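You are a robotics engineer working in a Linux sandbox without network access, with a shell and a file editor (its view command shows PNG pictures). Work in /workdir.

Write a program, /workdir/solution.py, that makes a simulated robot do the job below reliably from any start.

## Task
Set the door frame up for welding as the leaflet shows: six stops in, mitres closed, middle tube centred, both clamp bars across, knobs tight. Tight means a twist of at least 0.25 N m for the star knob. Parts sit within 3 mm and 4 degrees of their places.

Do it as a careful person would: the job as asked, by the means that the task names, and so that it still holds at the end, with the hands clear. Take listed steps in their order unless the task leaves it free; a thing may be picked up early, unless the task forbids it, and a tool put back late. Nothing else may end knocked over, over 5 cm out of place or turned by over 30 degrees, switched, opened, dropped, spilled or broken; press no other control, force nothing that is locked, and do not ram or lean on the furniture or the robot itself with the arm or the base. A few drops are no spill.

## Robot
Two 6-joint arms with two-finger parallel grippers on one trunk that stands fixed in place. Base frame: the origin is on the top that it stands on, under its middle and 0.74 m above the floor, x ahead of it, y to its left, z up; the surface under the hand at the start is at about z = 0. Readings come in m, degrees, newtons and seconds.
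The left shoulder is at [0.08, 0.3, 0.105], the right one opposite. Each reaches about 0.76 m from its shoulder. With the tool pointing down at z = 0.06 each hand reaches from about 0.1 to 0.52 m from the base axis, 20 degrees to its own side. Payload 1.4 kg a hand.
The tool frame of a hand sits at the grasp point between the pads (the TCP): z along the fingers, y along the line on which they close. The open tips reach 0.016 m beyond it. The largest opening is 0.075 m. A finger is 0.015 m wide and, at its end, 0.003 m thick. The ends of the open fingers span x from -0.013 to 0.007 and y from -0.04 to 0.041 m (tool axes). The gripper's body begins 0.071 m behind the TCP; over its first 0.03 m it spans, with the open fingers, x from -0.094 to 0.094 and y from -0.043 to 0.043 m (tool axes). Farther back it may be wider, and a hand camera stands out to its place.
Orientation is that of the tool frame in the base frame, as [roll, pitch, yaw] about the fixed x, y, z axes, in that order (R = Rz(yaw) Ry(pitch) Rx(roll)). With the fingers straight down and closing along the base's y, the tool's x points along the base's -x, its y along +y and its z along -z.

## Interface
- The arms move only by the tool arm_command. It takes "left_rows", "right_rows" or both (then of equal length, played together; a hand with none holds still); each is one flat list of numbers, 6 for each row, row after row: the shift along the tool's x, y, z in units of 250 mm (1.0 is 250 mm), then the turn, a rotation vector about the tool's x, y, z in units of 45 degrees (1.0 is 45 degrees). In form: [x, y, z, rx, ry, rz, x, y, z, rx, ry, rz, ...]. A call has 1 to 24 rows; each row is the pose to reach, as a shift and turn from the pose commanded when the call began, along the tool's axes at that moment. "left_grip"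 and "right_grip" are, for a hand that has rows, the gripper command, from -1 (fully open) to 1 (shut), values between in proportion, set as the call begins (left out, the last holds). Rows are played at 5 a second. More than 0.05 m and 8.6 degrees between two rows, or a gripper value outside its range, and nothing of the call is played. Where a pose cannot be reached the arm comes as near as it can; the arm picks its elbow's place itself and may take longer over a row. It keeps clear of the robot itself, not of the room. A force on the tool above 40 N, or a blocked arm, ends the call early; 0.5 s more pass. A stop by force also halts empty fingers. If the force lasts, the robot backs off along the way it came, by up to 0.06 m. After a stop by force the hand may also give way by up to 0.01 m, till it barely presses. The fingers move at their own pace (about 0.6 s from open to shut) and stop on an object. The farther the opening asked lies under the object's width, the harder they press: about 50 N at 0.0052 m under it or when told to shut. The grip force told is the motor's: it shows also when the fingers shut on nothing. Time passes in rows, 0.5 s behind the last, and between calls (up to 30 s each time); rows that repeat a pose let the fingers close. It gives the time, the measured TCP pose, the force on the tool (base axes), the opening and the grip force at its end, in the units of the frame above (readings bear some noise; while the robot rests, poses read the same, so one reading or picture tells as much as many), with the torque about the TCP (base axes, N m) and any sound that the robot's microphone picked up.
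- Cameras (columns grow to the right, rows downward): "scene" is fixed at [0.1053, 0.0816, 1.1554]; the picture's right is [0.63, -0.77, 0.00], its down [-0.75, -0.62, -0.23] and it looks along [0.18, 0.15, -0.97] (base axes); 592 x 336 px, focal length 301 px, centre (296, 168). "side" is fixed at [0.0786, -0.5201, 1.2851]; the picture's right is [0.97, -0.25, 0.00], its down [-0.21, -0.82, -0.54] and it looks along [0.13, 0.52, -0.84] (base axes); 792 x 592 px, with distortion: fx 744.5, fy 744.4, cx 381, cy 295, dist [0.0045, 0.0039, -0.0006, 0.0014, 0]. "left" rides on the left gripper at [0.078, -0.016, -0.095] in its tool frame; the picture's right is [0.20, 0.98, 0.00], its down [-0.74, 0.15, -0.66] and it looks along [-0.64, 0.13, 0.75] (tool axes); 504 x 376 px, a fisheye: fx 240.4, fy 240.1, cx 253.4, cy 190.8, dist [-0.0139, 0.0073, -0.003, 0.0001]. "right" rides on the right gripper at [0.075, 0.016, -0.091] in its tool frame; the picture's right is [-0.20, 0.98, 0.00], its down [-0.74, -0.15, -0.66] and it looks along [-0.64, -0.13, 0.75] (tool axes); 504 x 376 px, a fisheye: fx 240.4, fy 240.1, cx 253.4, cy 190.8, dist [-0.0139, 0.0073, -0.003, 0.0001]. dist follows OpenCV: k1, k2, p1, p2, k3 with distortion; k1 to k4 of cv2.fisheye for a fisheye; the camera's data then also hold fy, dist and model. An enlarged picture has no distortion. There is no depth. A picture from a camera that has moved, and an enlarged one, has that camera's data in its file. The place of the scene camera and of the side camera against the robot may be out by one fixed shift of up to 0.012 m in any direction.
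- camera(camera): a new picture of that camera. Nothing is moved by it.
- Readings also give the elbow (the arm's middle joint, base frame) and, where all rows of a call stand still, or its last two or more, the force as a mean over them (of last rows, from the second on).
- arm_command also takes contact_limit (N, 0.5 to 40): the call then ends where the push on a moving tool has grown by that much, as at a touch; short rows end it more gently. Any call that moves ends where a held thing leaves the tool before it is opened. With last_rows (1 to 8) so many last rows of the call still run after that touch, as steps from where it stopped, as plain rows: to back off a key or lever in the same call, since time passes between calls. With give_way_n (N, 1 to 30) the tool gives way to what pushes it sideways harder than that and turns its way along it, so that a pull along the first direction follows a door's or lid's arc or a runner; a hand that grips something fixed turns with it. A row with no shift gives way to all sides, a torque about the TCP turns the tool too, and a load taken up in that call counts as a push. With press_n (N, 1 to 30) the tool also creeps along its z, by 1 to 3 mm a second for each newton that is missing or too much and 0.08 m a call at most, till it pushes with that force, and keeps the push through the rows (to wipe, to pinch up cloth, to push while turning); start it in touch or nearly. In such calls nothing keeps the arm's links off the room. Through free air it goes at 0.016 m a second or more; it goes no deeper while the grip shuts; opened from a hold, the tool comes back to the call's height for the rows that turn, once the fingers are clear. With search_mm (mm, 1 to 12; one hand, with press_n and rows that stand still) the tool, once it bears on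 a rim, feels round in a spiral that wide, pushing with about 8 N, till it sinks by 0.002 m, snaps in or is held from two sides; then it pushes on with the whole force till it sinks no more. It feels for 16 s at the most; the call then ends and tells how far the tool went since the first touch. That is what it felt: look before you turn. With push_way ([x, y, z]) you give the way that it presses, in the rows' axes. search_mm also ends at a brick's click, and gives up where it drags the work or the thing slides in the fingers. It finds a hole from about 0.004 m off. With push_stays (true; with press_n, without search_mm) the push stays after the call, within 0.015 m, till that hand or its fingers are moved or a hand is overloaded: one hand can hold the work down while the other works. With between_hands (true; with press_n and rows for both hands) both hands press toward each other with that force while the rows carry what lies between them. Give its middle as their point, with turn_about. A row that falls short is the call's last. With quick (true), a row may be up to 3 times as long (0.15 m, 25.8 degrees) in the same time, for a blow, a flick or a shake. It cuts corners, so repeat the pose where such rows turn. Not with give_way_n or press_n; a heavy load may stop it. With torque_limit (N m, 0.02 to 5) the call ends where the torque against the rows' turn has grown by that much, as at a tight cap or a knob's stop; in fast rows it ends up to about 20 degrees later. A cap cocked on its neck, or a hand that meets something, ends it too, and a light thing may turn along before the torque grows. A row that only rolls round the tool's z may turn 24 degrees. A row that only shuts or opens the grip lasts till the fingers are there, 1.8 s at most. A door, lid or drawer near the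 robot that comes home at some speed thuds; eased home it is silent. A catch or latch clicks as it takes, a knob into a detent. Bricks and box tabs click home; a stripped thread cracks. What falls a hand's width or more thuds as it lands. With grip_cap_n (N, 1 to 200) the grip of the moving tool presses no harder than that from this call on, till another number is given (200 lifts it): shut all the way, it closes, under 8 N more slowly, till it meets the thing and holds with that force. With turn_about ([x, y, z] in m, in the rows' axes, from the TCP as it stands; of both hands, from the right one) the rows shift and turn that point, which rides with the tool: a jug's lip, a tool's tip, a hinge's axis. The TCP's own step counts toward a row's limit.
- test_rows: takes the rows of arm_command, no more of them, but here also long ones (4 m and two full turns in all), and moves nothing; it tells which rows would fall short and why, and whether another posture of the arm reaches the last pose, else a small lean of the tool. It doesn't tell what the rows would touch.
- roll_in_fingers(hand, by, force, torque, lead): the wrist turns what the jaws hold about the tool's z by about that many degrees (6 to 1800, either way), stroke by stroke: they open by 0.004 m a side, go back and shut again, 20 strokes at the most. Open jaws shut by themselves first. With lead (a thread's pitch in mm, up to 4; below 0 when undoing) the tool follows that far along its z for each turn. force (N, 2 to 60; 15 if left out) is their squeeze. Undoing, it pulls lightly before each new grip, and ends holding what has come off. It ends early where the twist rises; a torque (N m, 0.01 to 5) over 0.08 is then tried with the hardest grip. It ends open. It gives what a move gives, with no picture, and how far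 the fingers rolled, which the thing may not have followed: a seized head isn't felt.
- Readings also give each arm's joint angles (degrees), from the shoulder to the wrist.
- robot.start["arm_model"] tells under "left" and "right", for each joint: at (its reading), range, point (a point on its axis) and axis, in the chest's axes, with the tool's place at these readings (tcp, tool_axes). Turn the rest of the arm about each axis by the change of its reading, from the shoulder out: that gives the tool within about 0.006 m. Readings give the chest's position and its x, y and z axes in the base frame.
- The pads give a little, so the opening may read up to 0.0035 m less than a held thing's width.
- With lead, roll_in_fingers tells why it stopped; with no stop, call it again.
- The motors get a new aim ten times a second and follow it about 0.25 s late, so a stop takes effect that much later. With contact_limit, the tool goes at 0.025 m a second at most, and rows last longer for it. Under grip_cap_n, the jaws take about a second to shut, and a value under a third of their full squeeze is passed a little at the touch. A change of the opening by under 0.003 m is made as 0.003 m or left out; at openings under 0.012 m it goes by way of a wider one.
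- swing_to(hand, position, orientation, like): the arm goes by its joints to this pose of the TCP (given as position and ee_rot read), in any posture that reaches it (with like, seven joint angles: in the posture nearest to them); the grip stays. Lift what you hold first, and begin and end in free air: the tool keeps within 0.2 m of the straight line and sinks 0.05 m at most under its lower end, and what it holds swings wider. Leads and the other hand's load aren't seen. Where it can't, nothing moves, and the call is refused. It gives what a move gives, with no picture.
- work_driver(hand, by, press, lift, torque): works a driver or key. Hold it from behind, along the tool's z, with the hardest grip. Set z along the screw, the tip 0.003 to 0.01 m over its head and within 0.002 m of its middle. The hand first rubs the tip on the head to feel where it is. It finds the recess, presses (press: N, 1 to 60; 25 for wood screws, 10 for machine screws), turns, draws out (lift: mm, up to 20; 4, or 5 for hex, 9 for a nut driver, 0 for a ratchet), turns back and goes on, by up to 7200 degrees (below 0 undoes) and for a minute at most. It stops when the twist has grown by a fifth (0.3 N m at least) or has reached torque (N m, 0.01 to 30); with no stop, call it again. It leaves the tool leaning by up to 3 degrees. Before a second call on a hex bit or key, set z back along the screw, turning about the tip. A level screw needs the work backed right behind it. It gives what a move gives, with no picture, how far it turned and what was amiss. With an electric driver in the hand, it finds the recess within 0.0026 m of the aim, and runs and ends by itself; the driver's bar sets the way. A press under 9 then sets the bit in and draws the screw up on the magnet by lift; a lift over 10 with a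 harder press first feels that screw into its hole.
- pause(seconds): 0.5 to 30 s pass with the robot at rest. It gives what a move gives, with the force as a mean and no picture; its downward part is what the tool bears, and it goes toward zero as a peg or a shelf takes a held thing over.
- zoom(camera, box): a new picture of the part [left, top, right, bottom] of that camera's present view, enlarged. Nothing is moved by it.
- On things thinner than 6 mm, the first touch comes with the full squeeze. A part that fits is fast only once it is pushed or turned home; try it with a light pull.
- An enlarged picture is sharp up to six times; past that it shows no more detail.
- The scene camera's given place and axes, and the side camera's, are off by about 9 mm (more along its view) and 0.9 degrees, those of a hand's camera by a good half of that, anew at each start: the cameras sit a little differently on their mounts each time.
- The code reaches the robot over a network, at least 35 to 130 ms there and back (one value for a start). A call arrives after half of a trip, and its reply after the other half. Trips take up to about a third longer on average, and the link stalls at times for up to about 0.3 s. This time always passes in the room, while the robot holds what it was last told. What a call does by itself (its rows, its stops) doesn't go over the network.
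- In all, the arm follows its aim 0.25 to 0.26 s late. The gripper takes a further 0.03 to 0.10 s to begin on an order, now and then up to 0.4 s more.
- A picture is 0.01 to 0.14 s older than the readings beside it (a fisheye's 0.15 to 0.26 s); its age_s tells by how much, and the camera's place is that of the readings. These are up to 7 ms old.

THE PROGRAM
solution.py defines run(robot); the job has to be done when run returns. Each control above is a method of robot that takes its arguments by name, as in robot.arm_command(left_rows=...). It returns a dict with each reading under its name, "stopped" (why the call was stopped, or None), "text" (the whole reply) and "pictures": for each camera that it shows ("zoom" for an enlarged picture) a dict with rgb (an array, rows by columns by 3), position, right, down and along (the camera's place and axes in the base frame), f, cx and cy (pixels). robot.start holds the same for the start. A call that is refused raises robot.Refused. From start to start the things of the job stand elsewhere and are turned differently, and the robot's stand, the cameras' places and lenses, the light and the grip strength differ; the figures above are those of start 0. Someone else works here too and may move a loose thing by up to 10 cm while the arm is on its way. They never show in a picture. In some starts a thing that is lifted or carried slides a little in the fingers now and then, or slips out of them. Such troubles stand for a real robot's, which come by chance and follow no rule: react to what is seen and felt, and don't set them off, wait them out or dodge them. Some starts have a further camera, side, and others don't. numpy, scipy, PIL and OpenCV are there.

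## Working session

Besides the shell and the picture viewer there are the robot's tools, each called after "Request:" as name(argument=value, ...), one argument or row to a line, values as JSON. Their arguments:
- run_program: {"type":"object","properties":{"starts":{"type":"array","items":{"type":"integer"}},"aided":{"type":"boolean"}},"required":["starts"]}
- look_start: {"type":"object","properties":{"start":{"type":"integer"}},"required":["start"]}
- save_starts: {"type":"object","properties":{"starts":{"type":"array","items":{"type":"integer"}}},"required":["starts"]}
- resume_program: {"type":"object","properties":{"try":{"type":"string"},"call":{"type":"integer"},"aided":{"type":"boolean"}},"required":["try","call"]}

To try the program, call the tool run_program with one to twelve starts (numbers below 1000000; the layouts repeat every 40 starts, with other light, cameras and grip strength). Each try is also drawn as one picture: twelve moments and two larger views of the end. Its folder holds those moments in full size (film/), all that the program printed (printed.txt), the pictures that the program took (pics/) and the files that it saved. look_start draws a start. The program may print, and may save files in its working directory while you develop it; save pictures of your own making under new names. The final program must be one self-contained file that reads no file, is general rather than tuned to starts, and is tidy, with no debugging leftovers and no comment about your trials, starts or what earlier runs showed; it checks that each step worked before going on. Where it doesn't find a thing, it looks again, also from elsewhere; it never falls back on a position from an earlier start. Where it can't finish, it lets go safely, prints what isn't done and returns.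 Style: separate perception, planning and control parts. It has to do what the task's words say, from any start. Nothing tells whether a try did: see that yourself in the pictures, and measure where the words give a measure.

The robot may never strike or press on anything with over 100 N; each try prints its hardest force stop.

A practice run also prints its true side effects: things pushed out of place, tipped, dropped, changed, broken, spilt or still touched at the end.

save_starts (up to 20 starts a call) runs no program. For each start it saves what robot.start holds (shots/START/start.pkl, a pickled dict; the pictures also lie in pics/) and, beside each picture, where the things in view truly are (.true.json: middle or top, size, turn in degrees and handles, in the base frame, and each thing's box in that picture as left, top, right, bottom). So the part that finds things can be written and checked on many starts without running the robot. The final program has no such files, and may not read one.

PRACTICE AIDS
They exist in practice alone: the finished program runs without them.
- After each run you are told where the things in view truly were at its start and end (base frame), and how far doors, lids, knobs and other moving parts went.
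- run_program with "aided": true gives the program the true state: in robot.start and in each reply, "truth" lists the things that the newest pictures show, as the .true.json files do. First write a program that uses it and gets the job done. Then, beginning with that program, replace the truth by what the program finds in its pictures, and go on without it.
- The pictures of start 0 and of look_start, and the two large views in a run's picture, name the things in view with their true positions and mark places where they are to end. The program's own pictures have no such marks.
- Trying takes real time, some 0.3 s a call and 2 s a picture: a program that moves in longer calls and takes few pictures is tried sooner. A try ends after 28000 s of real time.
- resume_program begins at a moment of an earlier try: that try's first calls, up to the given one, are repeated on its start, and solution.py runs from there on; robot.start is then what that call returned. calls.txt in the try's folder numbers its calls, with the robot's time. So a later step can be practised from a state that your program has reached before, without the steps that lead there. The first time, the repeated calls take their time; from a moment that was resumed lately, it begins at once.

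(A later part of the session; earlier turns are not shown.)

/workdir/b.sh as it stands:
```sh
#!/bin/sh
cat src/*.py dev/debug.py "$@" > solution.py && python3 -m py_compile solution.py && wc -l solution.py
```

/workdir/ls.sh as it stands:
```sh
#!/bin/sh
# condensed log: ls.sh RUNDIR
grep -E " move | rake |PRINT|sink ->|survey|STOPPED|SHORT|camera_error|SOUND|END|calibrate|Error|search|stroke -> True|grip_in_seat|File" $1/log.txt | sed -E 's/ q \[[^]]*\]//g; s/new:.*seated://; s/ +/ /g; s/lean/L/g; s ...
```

```bash
cd /workdir && ./ls.sh runs/055_start139 170; grep -n "oblong" src/05_shape.py | head -3; for s in 135 136 137 141 142 143 145; do echo == $s; ./ls.sh runs/054_start$s 150 | grep -B2 -A3 "PRINT Look"; done | cut -c1-150
```

```text
 742 580 survey -> n=14 
 742 580 search stop
 1114 846 survey -> n=15 
 1114 846 move right stop  [ 677. -121. 20.] L 45 ==> right stop B4 at [427. 129. 30.] L 45
 1182 891 sink -> False
 1211 916 sink -> True
 1228 934 survey -> n=15 
 1228 934 END real 328 cpu 129
1:def oblong(x_from, x_to, y_from, y_to):
== 135
 466 338 planned, search refused/ok [1, 5] cpu 1
 466 338 move right stop  [ 168. -364. 21.] L 30 ==> right stop A3 at [368. 182. 30.] L 30
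 479 343 PRINT Looking again: a stop is not where it was seen.
 492 358 survey -> n=14 
 492 358 search stop
 630 452 survey -> n=15 
== 136
 596 452 move left long tube  [374. 499. 10.] L 10 ==> left long tube row 1 at [301. 148. 34.] L 10
 616 461 STOPPED stopped in row 6 (left hand): the held thing left the tool; the commanded pose is now the measured one
 617 462 PRINT Looking again: stopped in row 6 (left hand): the held thing left the tool; the commanded pose is now the measured one.
 626 483 survey -> n=15 lon(53.5 0.2 -0.0|0.7)
 626 483 move left long tube  [379. 501. 10.] L 10 ==> left long tube row 1 at [301. 148. 34.] L 10
 702 538 sink -> True
--
 1036 853 survey -> n=15 lon(53.5 0.6 -0.1|1.0) sho(0.7 -101.6 0.1|0.7) sho(-1.2 101.3 0.2|1.3) mid(0.7 0.9 0.5|1.4) lon(-52.8 -0.6 0.2|0.7)
 1036 853 move left clamp bar  [517. 94. 6.] L 10 ==> left clamp bar the left stud at [354. 197. 50.] L 10
 1051 858 PRINT Looking again: a clamp bar is not where it was seen.
 1065 879 survey -> n=15 lon(53.5 0.6 -0.1|1.0) sho(0.6 -101.6 0.1|0.7) sho(-1.2 101.3 0.2|1.3) mid(0.8 0.9 0.5|1.4) lon(-52.8 -0.6 0.2|0.7)
 1065 879 move left clamp bar  [497. 179. 6.] L 0 ==> left clamp bar the left stud at [354. 197. 50.] L 0
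 1136 932 sink -> True
== 137
 752 684 planned, search refused/ok [0, 2] cpu 1
 752 684 move left long tube  [491. 553. 10.] L 20 ==> left long tube  [440. 420. 10.] L 20
 764 688 PRINT Looking again: a long tube is not where it was seen.
 775 707 survey -> n=15 lon(53.2 0.3 -0.1|0.6)
 775 708 planned, search refused/ok [0, 1] cpu 1
 775 708 move left long tube  [421. 581. 10.] L 10 ==> left long tube  [440. 420. 10.] L 10
== 141
 804 691 survey -> n=15 lon(-53.2 0.1 -0.2|0.7) lon(53.2 1.0 -0.2|1.2) sho(-1.4 -101.4 0.1|1.5)
 804 691 move left short tube  [328. 420. 10.] L 10 ==> left short tube column A at [361. 254. 34.] L 10
 814 695 PRINT Looking again: a short tube is not where it was seen.
 824 715 survey -> n=15 lon(-53.2 0.1 -0.2|0.6) lon(53.2 1.0 -0.2|1.2) sho(-1.5 -101.4 0.1|1.5)
 824 715 move left short tube  [359. 51. 34.] L 0 ==> left short tube column F at [361. 50. 34.] L 0
 824 715 grip_in_seat 
== 142
 131 106 survey -> n=15 
 131 106 move left stop  [222. 179. 21.] L 0 ==> left stop B1 at [267. 322. 30.] L 0
 174 111 PRINT Looking again: a stop is not where it was seen.
 188 131 survey -> n=15 
 188 131 move left stop  [162. 133. 21.] L 0 ==> left stop B1 at [267. 322. 30.] L 0
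 243 165 sink -> True
--
 468 585 planned, search refused/ok [51, 116] cpu 6
 468 585 move left stop  [43. 78. 21.] L 5 ==> left stop F2 at [316. 122. 30.] L 5
 532 607 PRINT Looking again: no free way for the arm.
 554 630 survey -> n=15 
 554 777 planned, search refused/ok [50, 97] cpu 2
 554 777 move left stop  [47. 80. 21.] L 25 ==> left stop A3 at [367. 371. 30.] L 25
--
 1451 1749 survey -> n=15 lon(-52.7 0.0 -0.0|0.2) lon(53.3 0.8 0.1|0.9) sho(-1.1 102.4 0.2|1.4) sho(-0.9 -101.2 0.1|1.1) mid(0.3 0.1 0.7|0.6) cla(0.6 
 1451 1749 move left star knob  [143. 101. 14.] L 0 ==> left star knob the left stud at [342. 296. 71.] L 0
 1489 1767 PRINT Looking again: a star knob has slid too far in the fingers.
 1502 1786 survey -> n=15 lon(-52.7 0.0 -0.0|0.2) lon(53.3 0.8 0.1|1.0) sho(-0.9 102.4 0.3|1.3) sho(-0.9 -101.2 0.1|1.0) mid(0.3 0.1 0.8|0.6) cla(0.6 
 1502 1788 planned, search refused/ok [0, 2] cpu 0
 1502 1788 move left star knob  [144. 102. 14.] L 0 ==> left star knob the right stud at [341. 196. 71.] L 0
== 143
 140 117 survey -> n=15 
 140 117 move left stop  [205. 69. 20.] L 0 ==> left stop B1 at [279. 329. 30.] L 0
 190 122 PRINT Looking again: a stop is not where it was seen.
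 206 140 survey -> n=15 
 206 150 planned, search refused/ok [0, 10] cpu 1
 206 150 move left stop  [137. 45. 20.] L 0 ==> left stop B1 at [279. 329. 30.] L 0
== 145
 151 121 planned, search refused/ok [0, 3] cpu 1
 151 121 move left stop  [197. -30. 21.] L 0 ==> left stop B1 at [278. -76. 30.] L 0
 198 126 PRINT Looking again: a stop is not where it was seen.
 214 144 survey -> n=15 
 214 147 planned, search refused/ok [0, 3] cpu 1
 214 147 move right stop  [ 205. -254. 20.] L 0 ==> right stop B1 at [278. -76. 30.] L 0
```

```bash
cd /workdir && rm -rf tmp/src_v12; cp -r src tmp/src_v12; ./b.sh
```

```text
2567 solution.py
```

Request:
run_program(
  starts=[147,148,149,150,151,152,153,155,156,157,158,159],
)

```text
start 147: the program ran to its end; ended at 2040 s after 1355 calls; force stops 0; side effects: none; picture: runs/056_start147/film.png
truly, at the start (base frame, m): round stop middle [0.214, -0.156, 0.021], turned -26.0 degrees; round stop middle [0.15, 0.146, 0.021], turned 115.0 degrees; round stop middle [0.147, 0.201, 0.021], turned 166.0 degrees; round stop middle [0.205, 0.231, 0.021], turned -113.0 degrees; round stop middle [0.208, 0.145, 0.021], turned 24.0 degrees; round stop middle [0.189, -0.101, 0.021], turned -130.0 degrees; long frame tube middle [0.53, 0.612, 0.01], turned 128.0 degrees; long frame tube middle [0.391, 0.604, 0.01], turned -86.0 degrees; short frame tube middle [0.286, 0.512, 0.01], turned 102.0 degrees; short frame tube middle [0.17, 0.545, 0.01], turned 54.0 degrees; middle tube middle [0.323, 0.678, 0.01], turned 118.0 degrees; clamp bar middle [0.523, -0.248, 0.006], turned -42.0 degrees; clamp bar middle [0.497, -0.107, 0.006], turned 86.0 degrees; star knob middle [0.112, 0.085, 0.015], turned 33.0 degrees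; star knob middle [0.485, 0.153, 0.015], turned -150.0 degrees; door frame leaflet middle [0.645, 0.163, 0.133], turned -90.0 degrees
truly, at the end (base frame, m): round stop middle [0.375, 0.375, 0.03], turned -147.0 degrees; round stop middle [0.275, 0.175, 0.03], turned -145.0 degrees; round stop middle [0.325, 0.125, 0.03], turned 166.0 degrees; round stop middle [0.275, 0.325, 0.03], turned -125.0 degrees; round stop middle [0.425, 0.175, 0.03], turned 22.0 degrees; round stop middle [0.425, 0.325, 0.03], turned 50.0 degrees; long frame tube middle [0.297, 0.249, 0.034], turned -90.0 degrees; long frame tube middle [0.403, 0.25, 0.034], turned 90.0 degrees; short frame tube middle [0.35, 0.351, 0.034], turned 180.0 degrees; short frame tube middle [0.351, 0.148, 0.034], turned 0.0 degrees; middle tube middle [0.35, 0.25, 0.034], turned -180.0 degrees; clamp bar middle [0.35, 0.199, 0.05], turned 90.0 degrees; clamp bar middle [0.351, 0.301, 0.05], turned -91.0 degrees; star knob middle [0.35, 0.3, 0.07], turned 87.0 degrees; star knob middle [0.35, 0.2, 0.07], turned -151.0 degrees
Looking again: no hand can bring a short tube to its place.
The door frame is set up.

start 148: the program ran to its end; ended at 2046 s after 1286 calls; force stops 0; side effects: none; picture: runs/056_start148/film.png
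truly, at the start (base frame, m): round stop middle [0.12, -0.482, 0.021], turned -79.0 degrees; round stop middle [0.234, -0.513, 0.021], turned 44.0 degrees; round stop middle [0.208, -0.291, 0.021], turned 55.0 degrees; round stop middle [0.053, -0.517, 0.021], turned -13.0 degrees; round stop middle [0.201, -0.371, 0.021], turned 162.0 degrees; round stop middle [0.267, -0.689, 0.021], turned 146.0 degrees; long frame tube middle [0.504, 0.117, 0.01], turned -98.0 degrees; long frame tube middle [0.402, 0.098, 0.01], turned -86.0 degrees; short frame tube middle [0.31, 0.028, 0.01], turned -68.0 degrees; short frame tube middle [0.147, -0.079, 0.01], turned -141.0 degrees; middle tube middle [0.254, 0.183, 0.01], turned 9.0 degrees; clamp bar middle [0.504, -0.447, 0.006], turned -14.0 degrees; clamp bar middle [0.559, -0.554, 0.006], turned -94.0 degrees; star knob middle [0.434, -0.538, 0.015], turned 156.0 degrees; star knob middle [0.638, -0.639, 0.015], turned 25.0 degrees
truly, at the end (base frame, m): round stop middle [0.425, -0.175, 0.03], turned 86.0 degrees; round stop middle [0.275, -0.325, 0.03], turned -150.0 degrees; round stop middle [0.375, -0.125, 0.03], turned -110.0 degrees; round stop middle [0.425, -0.325, 0.03], turned -164.0 degrees; round stop middle [0.275, -0.175, 0.03], turned -124.0 degrees; round stop middle [0.325, -0.375, 0.03], turned 96.0 degrees; long frame tube middle [0.403, -0.249, 0.034], turned 90.0 degrees; long frame tube middle [0.297, -0.249, 0.034], turned -90.0 degrees; short frame tube middle [0.351, -0.353, 0.034], turned 0.0 degrees; short frame tube middle [0.351, -0.148, 0.034], turned -179.0 degrees; middle tube middle [0.35, -0.25, 0.034], turned 180.0 degrees; clamp bar middle [0.35, -0.199, 0.05], turned -90.0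 degrees; clamp bar middle [0.35, -0.3, 0.05], turned -90.0 degrees; star knob middle [0.35, -0.2, 0.07], turned -39.0 degrees; star knob middle [0.35, -0.3, 0.07], turned -105.0 degrees
The door frame is set up.

start 149: the program ran to its end; ended at 2077 s after 1412 calls; force stops 0; side effects: none; picture: runs/056_start149/film.png
truly, at the start (base frame, m): round stop middle [0.165, -0.058, 0.021], turned -30.0 degrees; round stop middle [0.389, 0.003, 0.021], turned 27.0 degrees; round stop middle [0.305, -0.147, 0.021], turned 126.0 degrees; round stop middle [0.197, 0.212, 0.021], turned -116.0 degrees; round stop middle [0.508, 0.281, 0.021], turned -2.0 degrees; round stop middle [0.14, 0.247, 0.021], turned -63.0 degrees; long frame tube middle [0.453, 0.655, 0.01], turned 104.0 degrees; long frame tube middle [0.388, 0.578, 0.01], turned -90.0 degrees; short frame tube middle [0.324, 0.509, 0.01], turned -88.0 degrees; short frame tube middle [0.224, 0.565, 0.01], turned 6.0 degrees; middle tube middle [0.195, 0.737, 0.01], turned -87.0 degrees; clamp bar middle [0.526, 0.019, 0.006], turned -179.0 degrees; clamp bar middle [0.476, -0.232, 0.006], turned 5.0 degrees; star knob middle [0.455, -0.056, 0.015], turned 18.0 degrees; star knob middle [0.509, 0.143, 0.015], turned 4.0 degrees; door frame leaflet middle [0.673, 0.278, 0.133], turned -86.0 degrees
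truly, at the end (base frame, m): round stop middle [0.425, 0.175, 0.03], turned -15.0 degrees; round stop middle [0.425, 0.325, 0.03], turned -33.0 degrees; round stop middle [0.325, 0.125, 0.03], turned -100.0 degrees; round stop middle [0.275, 0.325, 0.03], turned -129.0 degrees; round stop middle [0.275, 0.175, 0.03], turned -104.0 degrees; round stop middle [0.375, 0.375, 0.03], turned -137.0 degrees; long frame tube middle [0.297, 0.249, 0.034], turned -90.0 degrees; long frame tube middle [0.403, 0.249, 0.034], turned 90.0 degrees; short frame tube middle [0.351, 0.352, 0.034], turned 180.0 degrees; short frame tube middle [0.35, 0.147, 0.034], turned 0.0 degrees; middle tube middle [0.351, 0.25, 0.034], turned -180.0 degrees; clamp bar middle [0.35, 0.3, 0.05], turned 90.0 degrees; clamp bar middle [0.35, 0.2, 0.05], turned 90.0 degrees; star knob middle [0.35, 0.3, 0.07], turned 77.0 degrees; star knob middle [0.35, 0.2, 0.07], turned -44.0 degrees
The door frame is set up.

start 150: the program ran to its end; ended at 2119 s after 1527 calls; force stops 0; side effects: none; picture: runs/056_start150/film.png
truly, at the start (base frame, m): round stop middle [0.151, 0.074, 0.021], turned 133.0 degrees; round stop middle [0.125, 0.135, 0.021], turned 106.0 degrees; round stop middle [0.148, 0.021, 0.021], turned -99.0 degrees; round stop middle [0.082, -0.055, 0.021], turned 155.0 degrees; round stop middle [0.205, 0.005, 0.021], turned 101.0 degrees; round stop middle [0.398, -0.325, 0.021], turned -94.0 degrees; long frame tube middle [0.474, 0.549, 0.01], turned 88.0 degrees; long frame tube middle [0.419, 0.478, 0.01], turned -97.0 degrees; short frame tube middle [0.304, 0.434, 0.01], turned 121.0 degrees; short frame tube middle [0.183, 0.424,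 0.01], turned 38.0 degrees; middle tube middle [0.258, 0.576, 0.01], turned -4.0 degrees; clamp bar middle [0.494, 0.051, 0.006], turned 153.0 degrees; clamp bar middle [0.471, -0.191, 0.006], turned 70.0 degrees; star knob middle [0.266, -0.225, 0.015], turned -67.0 degrees; star knob middle [0.489, -0.061, 0.015], turned -16.0 degrees
truly, at the end (base frame, m): round stop middle [0.275, 0.225, 0.03], turned -137.0 degrees; round stop middle [0.425, 0.225, 0.03], turned -163.0 degrees; round stop middle [0.325, 0.025, 0.03], turned -160.0 degrees; round stop middle [0.375, 0.275, 0.03], turned 36.0 degrees; round stop middle [0.275, 0.075, 0.03], turned 102.0 degrees; round stop middle [0.425, 0.075, 0.03], turned -17.0 degrees; long frame tube middle [0.297, 0.149, 0.034], turned -90.0 degrees; long frame tube middle [0.403, 0.15, 0.034], turned 90.0 degrees; short frame tube middle [0.351, 0.047, 0.034], turned -1.0 degrees; short frame tube middle [0.35, 0.252, 0.034], turned 180.0 degrees; middle tube middle [0.351, 0.15, 0.034], turned 0.0 degrees; clamp bar middle [0.35, 0.1, 0.05], turned 90.0 degrees; clamp bar middle [0.351, 0.2, 0.05], turned -90.0 degrees; star knob middle [0.35, 0.2, 0.07], turned -25.0 degrees; star knob middle [0.35, 0.1, 0.07], turned 155.0 degrees
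The door frame is set up.

start 151: the program ran to its end; ended at 2140 s after 1492 calls; force stops 0; side effects: none; picture: runs/056_start151/film.png
truly, at the start (base frame, m): round stop middle [0.163, 0.026, 0.021], turned 130.0 degrees; round stop middle [0.204, 0.194, 0.021], turned 46.0 degrees; round stop middle [0.114, 0.144, 0.021], turned -125.0 degrees; round stop middle [0.189, -0.166, 0.021], turned 104.0 degrees; round stop middle [0.238, -0.137, 0.021], turned -87.0 degrees; round stop middle [0.451, -0.035, 0.021], turned 157.0 degrees; long frame tube middle [0.478, 0.662, 0.01], turned -109.0 degrees; long frame tube middle [0.38, 0.562, 0.01], turned -85.0 degrees; short frame tube middle [0.317, 0.548, 0.01], turned -97.0 degrees; short frame tube middle [0.108, 0.474, 0.01], turned 122.0 degrees; middle tube middle [0.187, 0.282, 0.01], turned -35.0 degrees; clamp bar middle [0.594, 0.017, 0.006], turned -151.0 degrees; clamp bar middle [0.518, 0.164, 0.006], turned 8.0 degrees; star knob middle [0.379, -0.027, 0.015], turned 91.0 degrees; star knob middle [0.464, -0.149, 0.015], turned -154.0 degrees; door frame leaflet middle [0.672, 0.325, 0.133], turned -89.0 degrees
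truly, at the end (base frame, m): round stop middle [0.275, 0.175, 0.03], turned 115.0 degrees; round stop middle [0.275, 0.325, 0.03], turned 46.0 degrees; round stop middle [0.425, 0.325, 0.03], turned 40.0 degrees; round stop middle [0.375, 0.375, 0.03], turned 15.0 degrees; round stop middle [0.325, 0.125, 0.03], turned 109.0 degrees; round stop middle [0.425, 0.175, 0.03], turned 39.0 degrees; long frame tube middle [0.297, 0.25, 0.034], turned -90.0 degrees; long frame tube middle [0.403, 0.249, 0.034], turned 90.0 degrees; short frame tube middle [0.35, 0.351, 0.034], turned 180.0 degrees; short frame tube middle [0.35, 0.148, 0.034], turned 0.0 degrees; middle tube middle [0.351, 0.25, 0.034], turned -180.0 degrees; clamp bar middle [0.349, 0.2, 0.05], turned -90.0 degrees; clamp bar middle [0.35, 0.3, 0.05], turned -90.0 degrees; star knob middle [0.35, 0.3, 0.07], turned -100.0 degrees; star knob middle [0.35, 0.2, 0.07], turned 69.0 degrees
The door frame is set up.

start 152: the program ran to its end; ended at 2190 s after 1531 calls; force stops 0; side effects: none; picture: runs/056_start152/film.png
truly, at the start (base frame, m): round stop middle [0.133, 0.045, 0.021], turned 15.0 degrees; round stop middle [0.199, 0.015, 0.021], turned -10.0 degrees; round stop middle [0.199, 0.172, 0.021], turned 95.0 degrees; round stop middle [0.155, -0.11, 0.021], turned 89.0 degrees; round stop middle [0.138, 0.106, 0.021], turned 15.0 degrees; round stop middle [0.113, -0.146, 0.021], turned -89.0 degrees; long frame tube middle [0.479, 0.582, 0.01], turned 117.0 degrees; long frame tube middle [0.382, 0.583, 0.01], turned -90.0 degrees; short frame tube middle [0.33, 0.497, 0.01], turned -103.0 degrees; short frame tube middle [0.162, 0.505, 0.01], turned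 41.0 degrees; middle tube middle [0.228, 0.615, 0.01], turned -85.0 degrees; clamp bar middle [0.512, 0.115, 0.006], turned 13.0 degrees; clamp bar middle [0.437, -0.166, 0.006], turned 13.0 degrees; star knob middle [0.28, -0.175, 0.015], turned -9.0 degrees; star knob middle [0.645, -0.036, 0.015], turned -140.0 degrees; door frame leaflet middle [0.669, 0.326, 0.133], turned -87.0 degrees
truly, at the end (base frame, m): round stop middle [0.275, 0.325, 0.03], turned 91.0 degrees; round stop middle [0.425, 0.175, 0.03], turned 5.0 degrees; round stop middle [0.275, 0.175, 0.03], turned 52.0 degrees; round stop middle [0.375, 0.375, 0.03], turned -90.0 degrees; round stop middle [0.425, 0.325, 0.03], turned 151.0 degrees; round stop middle [0.325, 0.125, 0.03], turned 106.0 degrees; long frame tube middle [0.297, 0.249, 0.034], turned -90.0 degrees; long frame tube middle [0.403, 0.25, 0.034], turned 90.0 degrees; short frame tube middle [0.35, 0.351, 0.034], turned -179.0 degrees; short frame tube middle [0.35, 0.148, 0.034], turned 0.0 degrees; middle tube middle [0.351, 0.251, 0.034], turned -180.0 degrees; clamp bar middle [0.35, 0.3, 0.05], turned 91.0 degrees; clamp bar middle [0.35, 0.2, 0.05], turned 90.0 degrees; star knob middle [0.35, 0.3, 0.07], turned 69.0 degrees; star knob middle [0.35, 0.2, 0.07], turned -146.0 degrees
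Looking again: a long tube has slid too far in the fingers.
Looking again: the long tube does not show in the fingers as it should.
The door frame is set up.

start 153: the program ran to its end; ended at 2130 s after 1489 calls; force stops 0; side effects: none; picture: runs/056_start153/film.png
truly, at the start (base frame, m): round stop middle [0.179, -0.08, 0.021], turned 161.0 degrees; round stop middle [0.142, 0.252, 0.021], turned 129.0 degrees; round stop middle [0.15, 0.071, 0.021], turned -125.0 degrees; round stop middle [0.232, 0.116, 0.021], turned 32.0 degrees; round stop middle [0.052, 0.119, 0.021], turned -118.0 degrees; round stop middle [0.226, -0.132, 0.021], turned 94.0 degrees; long frame tube middle [0.478, 0.544, 0.01], turned 78.0 degrees; long frame tube middle [0.389, 0.565, 0.01], turned -87.0 degrees; short frame tube middle [0.329, 0.533, 0.01], turned 94.0 degrees; short frame tube middle [0.183, 0.47, 0.01], turned -104.0 degrees; middle tube middle [0.221, 0.661, 0.01], turned -73.0 degrees; clamp bar middle [0.5, 0.319, 0.006], turned 13.0 degrees; clamp bar middle [0.541, 0.017, 0.006], turned -105.0 degrees; star knob middle [0.325, -0.192, 0.015], turned 171.0 degrees; star knob middle [0.458, -0.12, 0.015], turned 83.0 degrees; door frame leaflet middle [0.656, 0.331, 0.133], turned -85.0 degrees
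truly, at the end (base frame, m): round stop middle [0.425, 0.175, 0.03], turned 27.0 degrees; round stop middle [0.375, 0.375, 0.03], turned 54.0 degrees; round stop middle [0.275, 0.325, 0.03], turned -173.0 degrees; round stop middle [0.275, 0.175, 0.03], turned 32.0 degrees; round stop middle [0.425, 0.325, 0.03], turned -44.0 degrees; round stop middle [0.325, 0.125, 0.03], turned -84.0 degrees; long frame tube middle [0.297, 0.25, 0.034], turned -90.0 degrees; long frame tube middle [0.403, 0.249, 0.034], turned 90.0 degrees; short frame tube middle [0.35, 0.148, 0.034], turned 0.0 degrees; short frame tube middle [0.35, 0.352, 0.034], turned -180.0 degrees; middle tube middle [0.351, 0.25, 0.034], turned -180.0 degrees; clamp bar middle [0.35, 0.299, 0.05], turned -91.0 degrees; clamp bar middle [0.35, 0.2, 0.05], turned -90.0 degrees; star knob middle [0.35, 0.3, 0.07], turned -28.0 degrees; star knob middle [0.35, 0.2, 0.07], turned 73.0 degrees
The door frame is set up.

start 155: the program ran to its end; ended at 2854 s after 1937 calls; force stops 0; side effects: none; picture: runs/056_start155/film.png
truly, at the start (base frame, m): round stop middle [0.175, -0.125, 0.021], turned -95.0 degrees; round stop middle [0.233, -0.539, 0.021], turned -23.0 degrees; round stop middle [0.159, -0.194, 0.021], turned 88.0 degrees; round stop middle [0.121, -0.472, 0.021], turned 65.0 degrees; round stop middle [0.506, -0.235, 0.012], turned -88.0 degrees; round stop middle [0.29, -0.333, 0.021], turned -33.0 degrees; long frame tube middle [0.502, 0.182, 0.01], turned -134.0 degrees; long frame tube middle [0.39, 0.16, 0.01], turned -90.0 degrees; short frame tube middle [0.31, 0.102, 0.01], turned -68.0 degrees; short frame tube middle [0.15, -0.008, 0.01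], turned 26.0 degrees; middle tube middle [0.325, 0.277, 0.01], turned -105.0 degrees; clamp bar middle [0.485, -0.439, 0.006], turned -102.0 degrees; clamp bar middle [0.492, -0.124, 0.006], turned -178.0 degrees; star knob middle [0.538, -0.618, 0.015], turned -145.0 degrees; star knob middle [0.498, -0.292, 0.015], turned -12.0 degrees; door frame leaflet middle [0.659, -0.145, 0.133], turned -83.0 degrees
truly, at the end (base frame, m): round stop middle [0.275, -0.225, 0.03], turned -96.0 degrees; round stop middle [0.375, -0.025, 0.03], turned 84.0 degrees; round stop middle [0.425, -0.225, 0.03], turned -164.0 degrees; round stop middle [0.325, -0.275, 0.03], turned -145.0 degrees; round stop middle [0.425, -0.075, 0.03], turned 131.0 degrees; round stop middle [0.275, -0.075, 0.03], turned -79.0 degrees; long frame tube middle [0.403, -0.15, 0.034], turned 90.0 degrees; long frame tube middle [0.297, -0.151, 0.034], turned -90.0 degrees; short frame tube middle [0.348, -0.048, 0.034], turned 180.0 degrees; short frame tube middle [0.35, -0.252, 0.034], turned 0.0 degrees; middle tube middle [0.35, -0.15, 0.034], turned 0.0 degrees; clamp bar middle [0.35, -0.101, 0.05], turned -90.0 degrees; clamp bar middle [0.349, -0.2, 0.05], turned -90.0 degrees; star knob middle [0.35, -0.1, 0.07], turned -104.0 degrees; star knob middle [0.35, -0.2, 0.07], turned -83.0 degrees
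Looking again: stopped in row 12 (right hand): the held thing left the tool; the commanded pose is now the measured one.
The door frame is set up.

start 156: the program ran to its end; ended at 2209 s after 1492 calls; force stops 0; side effects: none; picture: runs/056_start156/film.png
truly, at the start (base frame, m): round stop middle [0.313, -0.659, 0.021], turned 83.0 degrees; round stop middle [0.118, -0.488, 0.021], turned 104.0 degrees; round stop middle [0.178, -0.5, 0.021], turned -176.0 degrees; round stop middle [0.222, -0.516, 0.021], turned -66.0 degrees; round stop middle [0.478, -0.488, 0.021], turned -76.0 degrees; round stop middle [0.392, -0.471, 0.021], turned -58.0 degrees; long frame tube middle [0.496, 0.168, 0.01], turned -115.0 degrees; long frame tube middle [0.38, 0.083, 0.01], turned -91.0 degrees; short frame tube middle [0.315, 0.026, 0.01], turned -86.0 degrees; short frame tube middle [0.117, -0.122, 0.01], turned -83.0 degrees; middle tube middle [0.196, 0.139, 0.01], turned -124.0 degrees; clamp bar middle [0.491, -0.209, 0.006], turned -172.0 degrees; clamp bar middle [0.441, -0.588, 0.006], turned -100.0 degrees; star knob middle [0.598, -0.641, 0.015], turned -46.0 degrees; star knob middle [0.48, -0.416, 0.015], turned -54.0 degrees
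truly, at the end (base frame, m): round stop middle [0.325, -0.375, 0.03], turned -83.0 degrees; round stop middle [0.425, -0.325, 0.03], turned 149.0 degrees; round stop middle [0.425, -0.175, 0.03], turned 49.0 degrees; round stop middle [0.275, -0.325, 0.03], turned -111.0 degrees; round stop middle [0.375, -0.125, 0.03], turned 150.0 degrees; round stop middle [0.275, -0.175, 0.03], turned -101.0 degrees; long frame tube middle [0.403, -0.25, 0.034], turned 90.0 degrees; long frame tube middle [0.297, -0.25, 0.034], turned -90.0 degrees; short frame tube middle [0.35, -0.148, 0.034], turned -179.0 degrees; short frame tube middle [0.35, -0.353, 0.034], turned 0.0 degrees; middle tube middle [0.349, -0.249, 0.034], turned -180.0 degrees; clamp bar middle [0.35, -0.299, 0.05], turned -90.0 degrees; clamp bar middle [0.35, -0.2, 0.05], turned -90.0 degrees; star knob middle [0.35, -0.3, 0.07], turned 47.0 degrees; star knob middle [0.35, -0.2, 0.07], turned -22.0 degrees
The door frame is set up.

start 157: the program ran to its end; ended at 1970 s after 1624 calls; force stops 0; side effects: none; picture: runs/056_start157/film.png
truly, at the start (base frame, m): round stop middle [0.096, 0.052, 0.021], turned -148.0 degrees; round stop middle [0.081, -0.068, 0.021], turned -50.0 degrees; round stop middle [0.198, -0.143, 0.021], turned -149.0 degrees; round stop middle [0.191, -0.049, 0.021], turned -79.0 degrees; round stop middle [0.208, 0.107, 0.021], turned 164.0 degrees; round stop middle [0.575, -0.038, 0.021], turned 116.0 degrees; long frame tube middle [0.495, 0.531, 0.01], turned 87.0 degrees; long frame tube middle [0.41, 0.603, 0.01], turned -89.0 degrees; short frame tube middle [0.335, 0.568, 0.01], turned -96.0 degrees; short frame tube middle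 [0.268, 0.549, 0.01], turned -86.0 degrees; middle tube middle [0.143, 0.665, 0.01], turned 10.0 degrees; clamp bar middle [0.399, 0.055, 0.006], turned -81.0 degrees; clamp bar middle [0.467, -0.175, 0.006], turned -23.0 degrees; star knob middle [0.456, -0.015, 0.015], turned -65.0 degrees; star knob middle [0.502, 0.133, 0.015], turned 22.0 degrees; door frame leaflet middle [0.655, 0.257, 0.133], turned -91.0 degrees
truly, at the end (base frame, m): round stop middle [0.425, 0.175, 0.03], turned -31.0 degrees; round stop middle [0.325, 0.125, 0.03], turned 40.0 degrees; round stop middle [0.275, 0.175, 0.03], turned -57.0 degrees; round stop middle [0.425, 0.325, 0.03], turned -19.0 degrees; round stop middle [0.275, 0.325, 0.03], turned 165.0 degrees; round stop middle [0.375, 0.375, 0.03], turned 145.0 degrees; long frame tube middle [0.297, 0.249, 0.034], turned -90.0 degrees; long frame tube middle [0.403, 0.25, 0.034], turned 90.0 degrees; short frame tube middle [0.35, 0.148, 0.034], turned 0.0 degrees; short frame tube middle [0.35, 0.352, 0.034], turned 180.0 degrees; middle tube middle [0.351, 0.25, 0.034], turned 1.0 degrees; clamp bar middle [0.35, 0.301, 0.05], turned -90.0 degrees; clamp bar middle [0.35, 0.2, 0.05], turned 90.0 degrees; star knob middle [0.35, 0.2, 0.07], turned 40.0 degrees; star knob middle [0.35, 0.3, 0.07], turned 86.0 degrees
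The door frame is set up.

start 158: the program ran to its end; ended at 2163 s after 1397 calls; force stops 0; side effects: none; picture: runs/056_start158/film.png
truly, at the start (base frame, m): round stop middle [0.212, -0.036, 0.021], turned 78.0 degrees; round stop middle [0.205, 0.05, 0.021], turned 26.0 degrees; round stop middle [0.54, 0.098, 0.021], turned -33.0 degrees; round stop middle [0.219, -0.178, 0.021], turned 131.0 degrees; round stop middle [0.29, -0.045, 0.021], turned -26.0 degrees; round stop middle [0.45, -0.271, 0.021], turned -113.0 degrees; long frame tube middle [0.601, 0.489, 0.01], turned 67.0 degrees; long frame tube middle [0.463, 0.381, 0.01], turned -75.0 degrees; short frame tube middle [0.214, 0.349, 0.01], turned 31.0 degrees; short frame tube middle [0.233, 0.442, 0.01], turned 7.0 degrees; middle tube middle [0.311, 0.548, 0.01], turned 85.0 degrees; clamp bar middle [0.446, -0.078, 0.006], turned -82.0 degrees; clamp bar middle [0.5, -0.232, 0.006], turned -178.0 degrees; star knob middle [0.499, 0.01, 0.015], turned 25.0 degrees; star knob middle [0.396, -0.184, 0.015], turned -40.0 degrees; door frame leaflet middle [0.677, 0.098, 0.133], turned -89.0 degrees
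truly, at the end (base frame, m): round stop middle [0.425, 0.225, 0.03], turned 108.0 degrees; round stop middle [0.275, 0.225, 0.03], turned -18.0 degrees; round stop middle [0.375, 0.275, 0.03], turned 30.0 degrees; round stop middle [0.325, 0.025, 0.03], turned -108.0 degrees; round stop middle [0.275, 0.075, 0.03], turned 140.0 degrees; round stop middle [0.425, 0.075, 0.03], turned -51.0 degrees; long frame tube middle [0.403, 0.15, 0.034], turned 90.0 degrees; long frame tube middle [0.297, 0.15, 0.034], turned -90.0 degrees; short frame tube middle [0.35, 0.252, 0.034], turned -180.0 degrees; short frame tube middle [0.35, 0.048, 0.034], turned 0.0 degrees; middle tube middle [0.35, 0.151, 0.034], turned 0.0 degrees; clamp bar middle [0.349, 0.2, 0.05], turned -90.0 degrees; clamp bar middle [0.35, 0.099, 0.05], turned 90.0 degrees; star knob middle [0.35, 0.1, 0.07], turned -83.0 degrees; star knob middle [0.35, 0.2, 0.07], turned 160.0 degrees
The door frame is set up.

start 159: the program ran to its end; ended at 2569 s after 1814 calls; force stops 0; side effects: none; picture: runs/056_start159/film.png
truly, at the start (base frame, m): round stop middle [0.209, -0.105, 0.021], turned 89.0 degrees; round stop middle [0.167, -0.216, 0.021], turned -10.0 degrees; round stop middle [0.147, 0.004, 0.021], turned -145.0 degrees; round stop middle [0.283, -0.043, 0.021], turned -52.0 degrees; round stop middle [0.223, 0.002, 0.021], turned -135.0 degrees; round stop middle [0.094, 0.024, 0.021], turned 12.0 degrees; long frame tube middle [0.452, 0.5, 0.01], turned 94.0 degrees; long frame tube middle [0.403, 0.484, 0.01], turned -87.0 degrees; short frame tube middle [0.321, 0.433, 0.01], turned -85.0 degrees; short frame tube middle [0.186, 0.419, 0.01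], turned -159.0 degrees; middle tube middle [0.275, 0.611, 0.01], turned -87.0 degrees; clamp bar middle [0.515, -0.06, 0.006], turned 134.0 degrees; clamp bar middle [0.441, -0.288, 0.006], turned -179.0 degrees; star knob middle [0.391, -0.176, 0.015], turned 100.0 degrees; star knob middle [0.506, -0.219, 0.015], turned 35.0 degrees
truly, at the end (base frame, m): round stop middle [0.325, 0.025, 0.03], turned -14.0 degrees; round stop middle [0.425, 0.075, 0.03], turned -39.0 degrees; round stop middle [0.275, 0.225, 0.03], turned -35.0 degrees; round stop middle [0.275, 0.075, 0.03], turned 113.0 degrees; round stop middle [0.425, 0.225, 0.03], turned 122.0 degrees; round stop middle [0.375, 0.275, 0.03], turned 174.0 degrees; long frame tube middle [0.297, 0.15, 0.034], turned -90.0 degrees; long frame tube middle [0.403, 0.15, 0.034], turned 90.0 degrees; short frame tube middle [0.35, 0.048, 0.034], turned 0.0 degrees; short frame tube middle [0.35, 0.253, 0.034], turned -180.0 degrees; middle tube middle [0.351, 0.151, 0.034], turned -180.0 degrees; clamp bar middle [0.35, 0.1, 0.05], turned 90.0 degrees; clamp bar middle [0.349, 0.2, 0.05], turned -90.0 degrees; star knob middle [0.35, 0.2, 0.07], turned 28.0 degrees; star knob middle [0.35, 0.1, 0.07], turned -143.0 degrees
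Looking again: a stop is not where it was seen.
Looking again: a long tube has slid too far in the fingers.
Looking again: stopped in row 6 (left hand): the held thing left the tool; the commanded pose is now the measured one.
The door frame is set up.
```

```bash
cd /workdir; for s in 147 152 155 159; do echo == $s; ./ls.sh runs/056_start$s 150 | grep -B4 -A6 "PRINT Look" | grep -v planned; done | cut -c1-150
```

```text
== 147
 764 600 move left short tube  [176. 549. 10.] L 0 ==> left short tube column F at [353. 152. 34.] L 0
 821 650 sink -> True
 834 667 survey -> n=15 lon(53.1 0.3 -0.0|0.4) sho(0.9 -102.2 -0.2|1.1) lon(-53.4 -0.5 0.0|0.7)
 834 667 PRINT Looking again: no hand can bring a short tube to its place.
 834 683 survey -> n=15 lon(53.1 0.3 -0.0|0.4) sho(1.0 -102.2 -0.2|1.2) lon(-53.4 -0.6 0.0|0.8)
 834 683 move left short tube  [292. 516. 10.] L 10 ==> left short tube column A at [355. 355. 34.] L 10
 888 718 sink -> True
 899 735 survey -> n=15 lon(53.1 0.2 -0.0|0.3) sho(1.0 -102.2 -0.2|1.1) lon(-53.4 -0.9 0.0|1.0) sho(-0.3 100.7 -0.1|1.1)
 899 735 move left middle tube  [330. 681. 10.] L 0 ==> left middle tube the middle at [354. 253. 34.] L 0
 952 774 sink -> True
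== 152
 660 573 survey -> n=15 lon(53.3 0.4 -0.0|0.6)
 660 573 rake left long tube [497. 585. 19.] [408. 538. 19.]
 694 607 survey -> n=15 lon(53.3 0.4 -0.0|0.6)
 694 607 move left long tube  [393. 546. 10.] L 0 ==> left long tube row 1 at [296. 249. 34.] L 0
 741 630 PRINT Looking again: a long tube has slid too far in the fingers.
 750 648 survey -> n=15 lon(53.3 0.4 -0.0|0.6)
 750 648 move left long tube  [397. 543. 10.] L 10 ==> left long tube row 1 at [296. 249. 34.] L 10
 795 670 PRINT Looking again: the long tube does not show in the fingers as it should.
 806 689 survey -> n=15 lon(53.3 0.4 -0.0|0.6)
 806 689 move left long tube  [397. 546. 10.] L 0 ==> left long tube row 1 at [296. 249. 34.] L 0
 871 738 sink -> True
 888 760 survey -> n=15 lon(53.3 0.4 -0.0|0.6) lon(-53.0 2.6 -0.1|2.7)
 888 760 move left long tube  [296. 252. 34.] L 0 ==> left long tube row 1 at [296. 249. 34.] L 0
 888 760 grip_in_seat 
== 155
 417 292 sink -> True
 429 309 survey -> n=15 
 429 309 move right stop  [ 227. -542. 20.] L 0 ==> right stop A3 at [375. -30. 30.] L 0
 453 319 STOPPED stopped in row 12 (right hand): the held thing left the tool; the commanded pose is now the measured one
 454 320 PRINT Looking again: stopped in row 12 (right hand): the held thing left the tool; the commanded pose is now the measured one.
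 464 337 survey -> n=15 
 464 337 move right stop  [ 329. -406. 43.] L 0 ==> right stop A3 at [375. -30. 30.] L 0
 520 371 sink -> True
 535 389 survey -> n=15 
 535 391 move right stop  [ 504. -240. 12.] L 10 ==> right stop  [ 200. -100. 12.] L 10
== 159
 395 277 sink -> True
 409 295 survey -> n=15 
 409 396 move left stop  [98. 31. 21.] L 15 ==> left stop E4 at [429. 82. 30.] L 15
 440 402 PRINT Looking again: a stop is not where it was seen.
 455 420 survey -> n=15 
 455 427 move right stop  [ 172. -209. 21.] L 20 ==> right stop E4 at [429. 82. 30.] L 20
 508 457 sink -> True
 523 475 survey -> n=15 
--
 641 597 move left long tube  [407. 492. 10.] L 0 ==> left long tube row 4 at [407. 157. 34.] L 0
 708 644 sink -> True
 726 664 survey -> n=15 lon(53.3 0.6 -0.2|0.9)
 726 664 move left long tube  [455. 507. 10.] L 0 ==> left long tube row 1 at [301. 157. 34.] L 0
 772 686 PRINT Looking again: a long tube has slid too far in the fingers.
 782 702 survey -> n=15 lon(53.3 0.6 -0.2|0.9)
 782 702 move left long tube  [459. 505. 10.] L 10 ==> left long tube row 1 at [301. 157. 34.] L 10
 829 732 sink -> True
 848 752 survey -> n=15 lon(53.3 0.6 -0.2|0.9) lon(-52.8 1.9 0.1|2.0)
 848 752 move left long tube  [301. 159. 34.] L 10 ==> left long tube row 1 at [301. 157. 34.] L 10
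 848 752 grip_in_seat 
--
 980 861 survey -> n=15 lon(53.4 0.8 -0.1|1.1) lon(-53.2 0.2 0.1|0.4) sho(-0.7 -101.8 0.2|0.7)
 980 868 move left short tube  [189. 426. 10.] L 0 ==> left short tube column A at [354. 259. 34.] L 0
 1000 878 STOPPED stopped in row 6 (left hand): the held thing left the tool; the commanded pose is now the measured one
 1001 879 PRINT Looking again: stopped in row 6 (left hand): the held thing left the tool; the commanded pose is now the measured one.
 1010 899 survey -> n=15 lon(53.4 0.8 -0.1|1.1) lon(-53.2 0.1 0.1|0.4) sho(-0.7 -101.8 0.2|0.7)
 1010 910 move left short tube  [183. 432. 10.] L 10 ==> left short tube column A at [354. 259. 34.] L 10
 1111 985 sink -> True
 1124 1002 survey -> n=15 lon(53.4 0.0 -0.2|0.8) lon(-53.0 -0.5 0.2|0.7) sho(-0.7 -102.0 0.3|0.8) sho(0.7 101.0 1.1|1.6)
 1124 1002 move left short tube  [354. 258. 34.] L 20 ==> left short tube column A at [354. 259. 34.] L 20
```

```bash
cd /workdir; ls; ls src; wc -l src/*; ls runs | tail -15
```

```text
__pycache__
b.sh
dev
ls.sh
pics
r.sh
runs
shots
solution.py
src
start0
tmp
tp.sh
00_head.py
05_shape.py
10_things.py
20_kin.py
25_world.py
30_view.py
31_fit.py
32_plate.py
34_survey.py
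40_plan.py
50_control.py
60_job.py
   106 src/00_head.py
   126 src/05_shape.py
   161 src/10_things.py
   137 src/20_kin.py
   144 src/25_world.py
   103 src/30_view.py
   125 src/31_fit.py
   100 src/32_plate.py
   275 src/34_survey.py
   424 src/40_plan.py
   290 src/50_control.py
   407 src/60_job.py
  2398 total
054_start145
054_start146
055_start139
056_start147
056_start148
056_start149
056_start150
056_start151
056_start152
056_start153
056_start155
056_start156
056_start157
056_start158
056_start159
```

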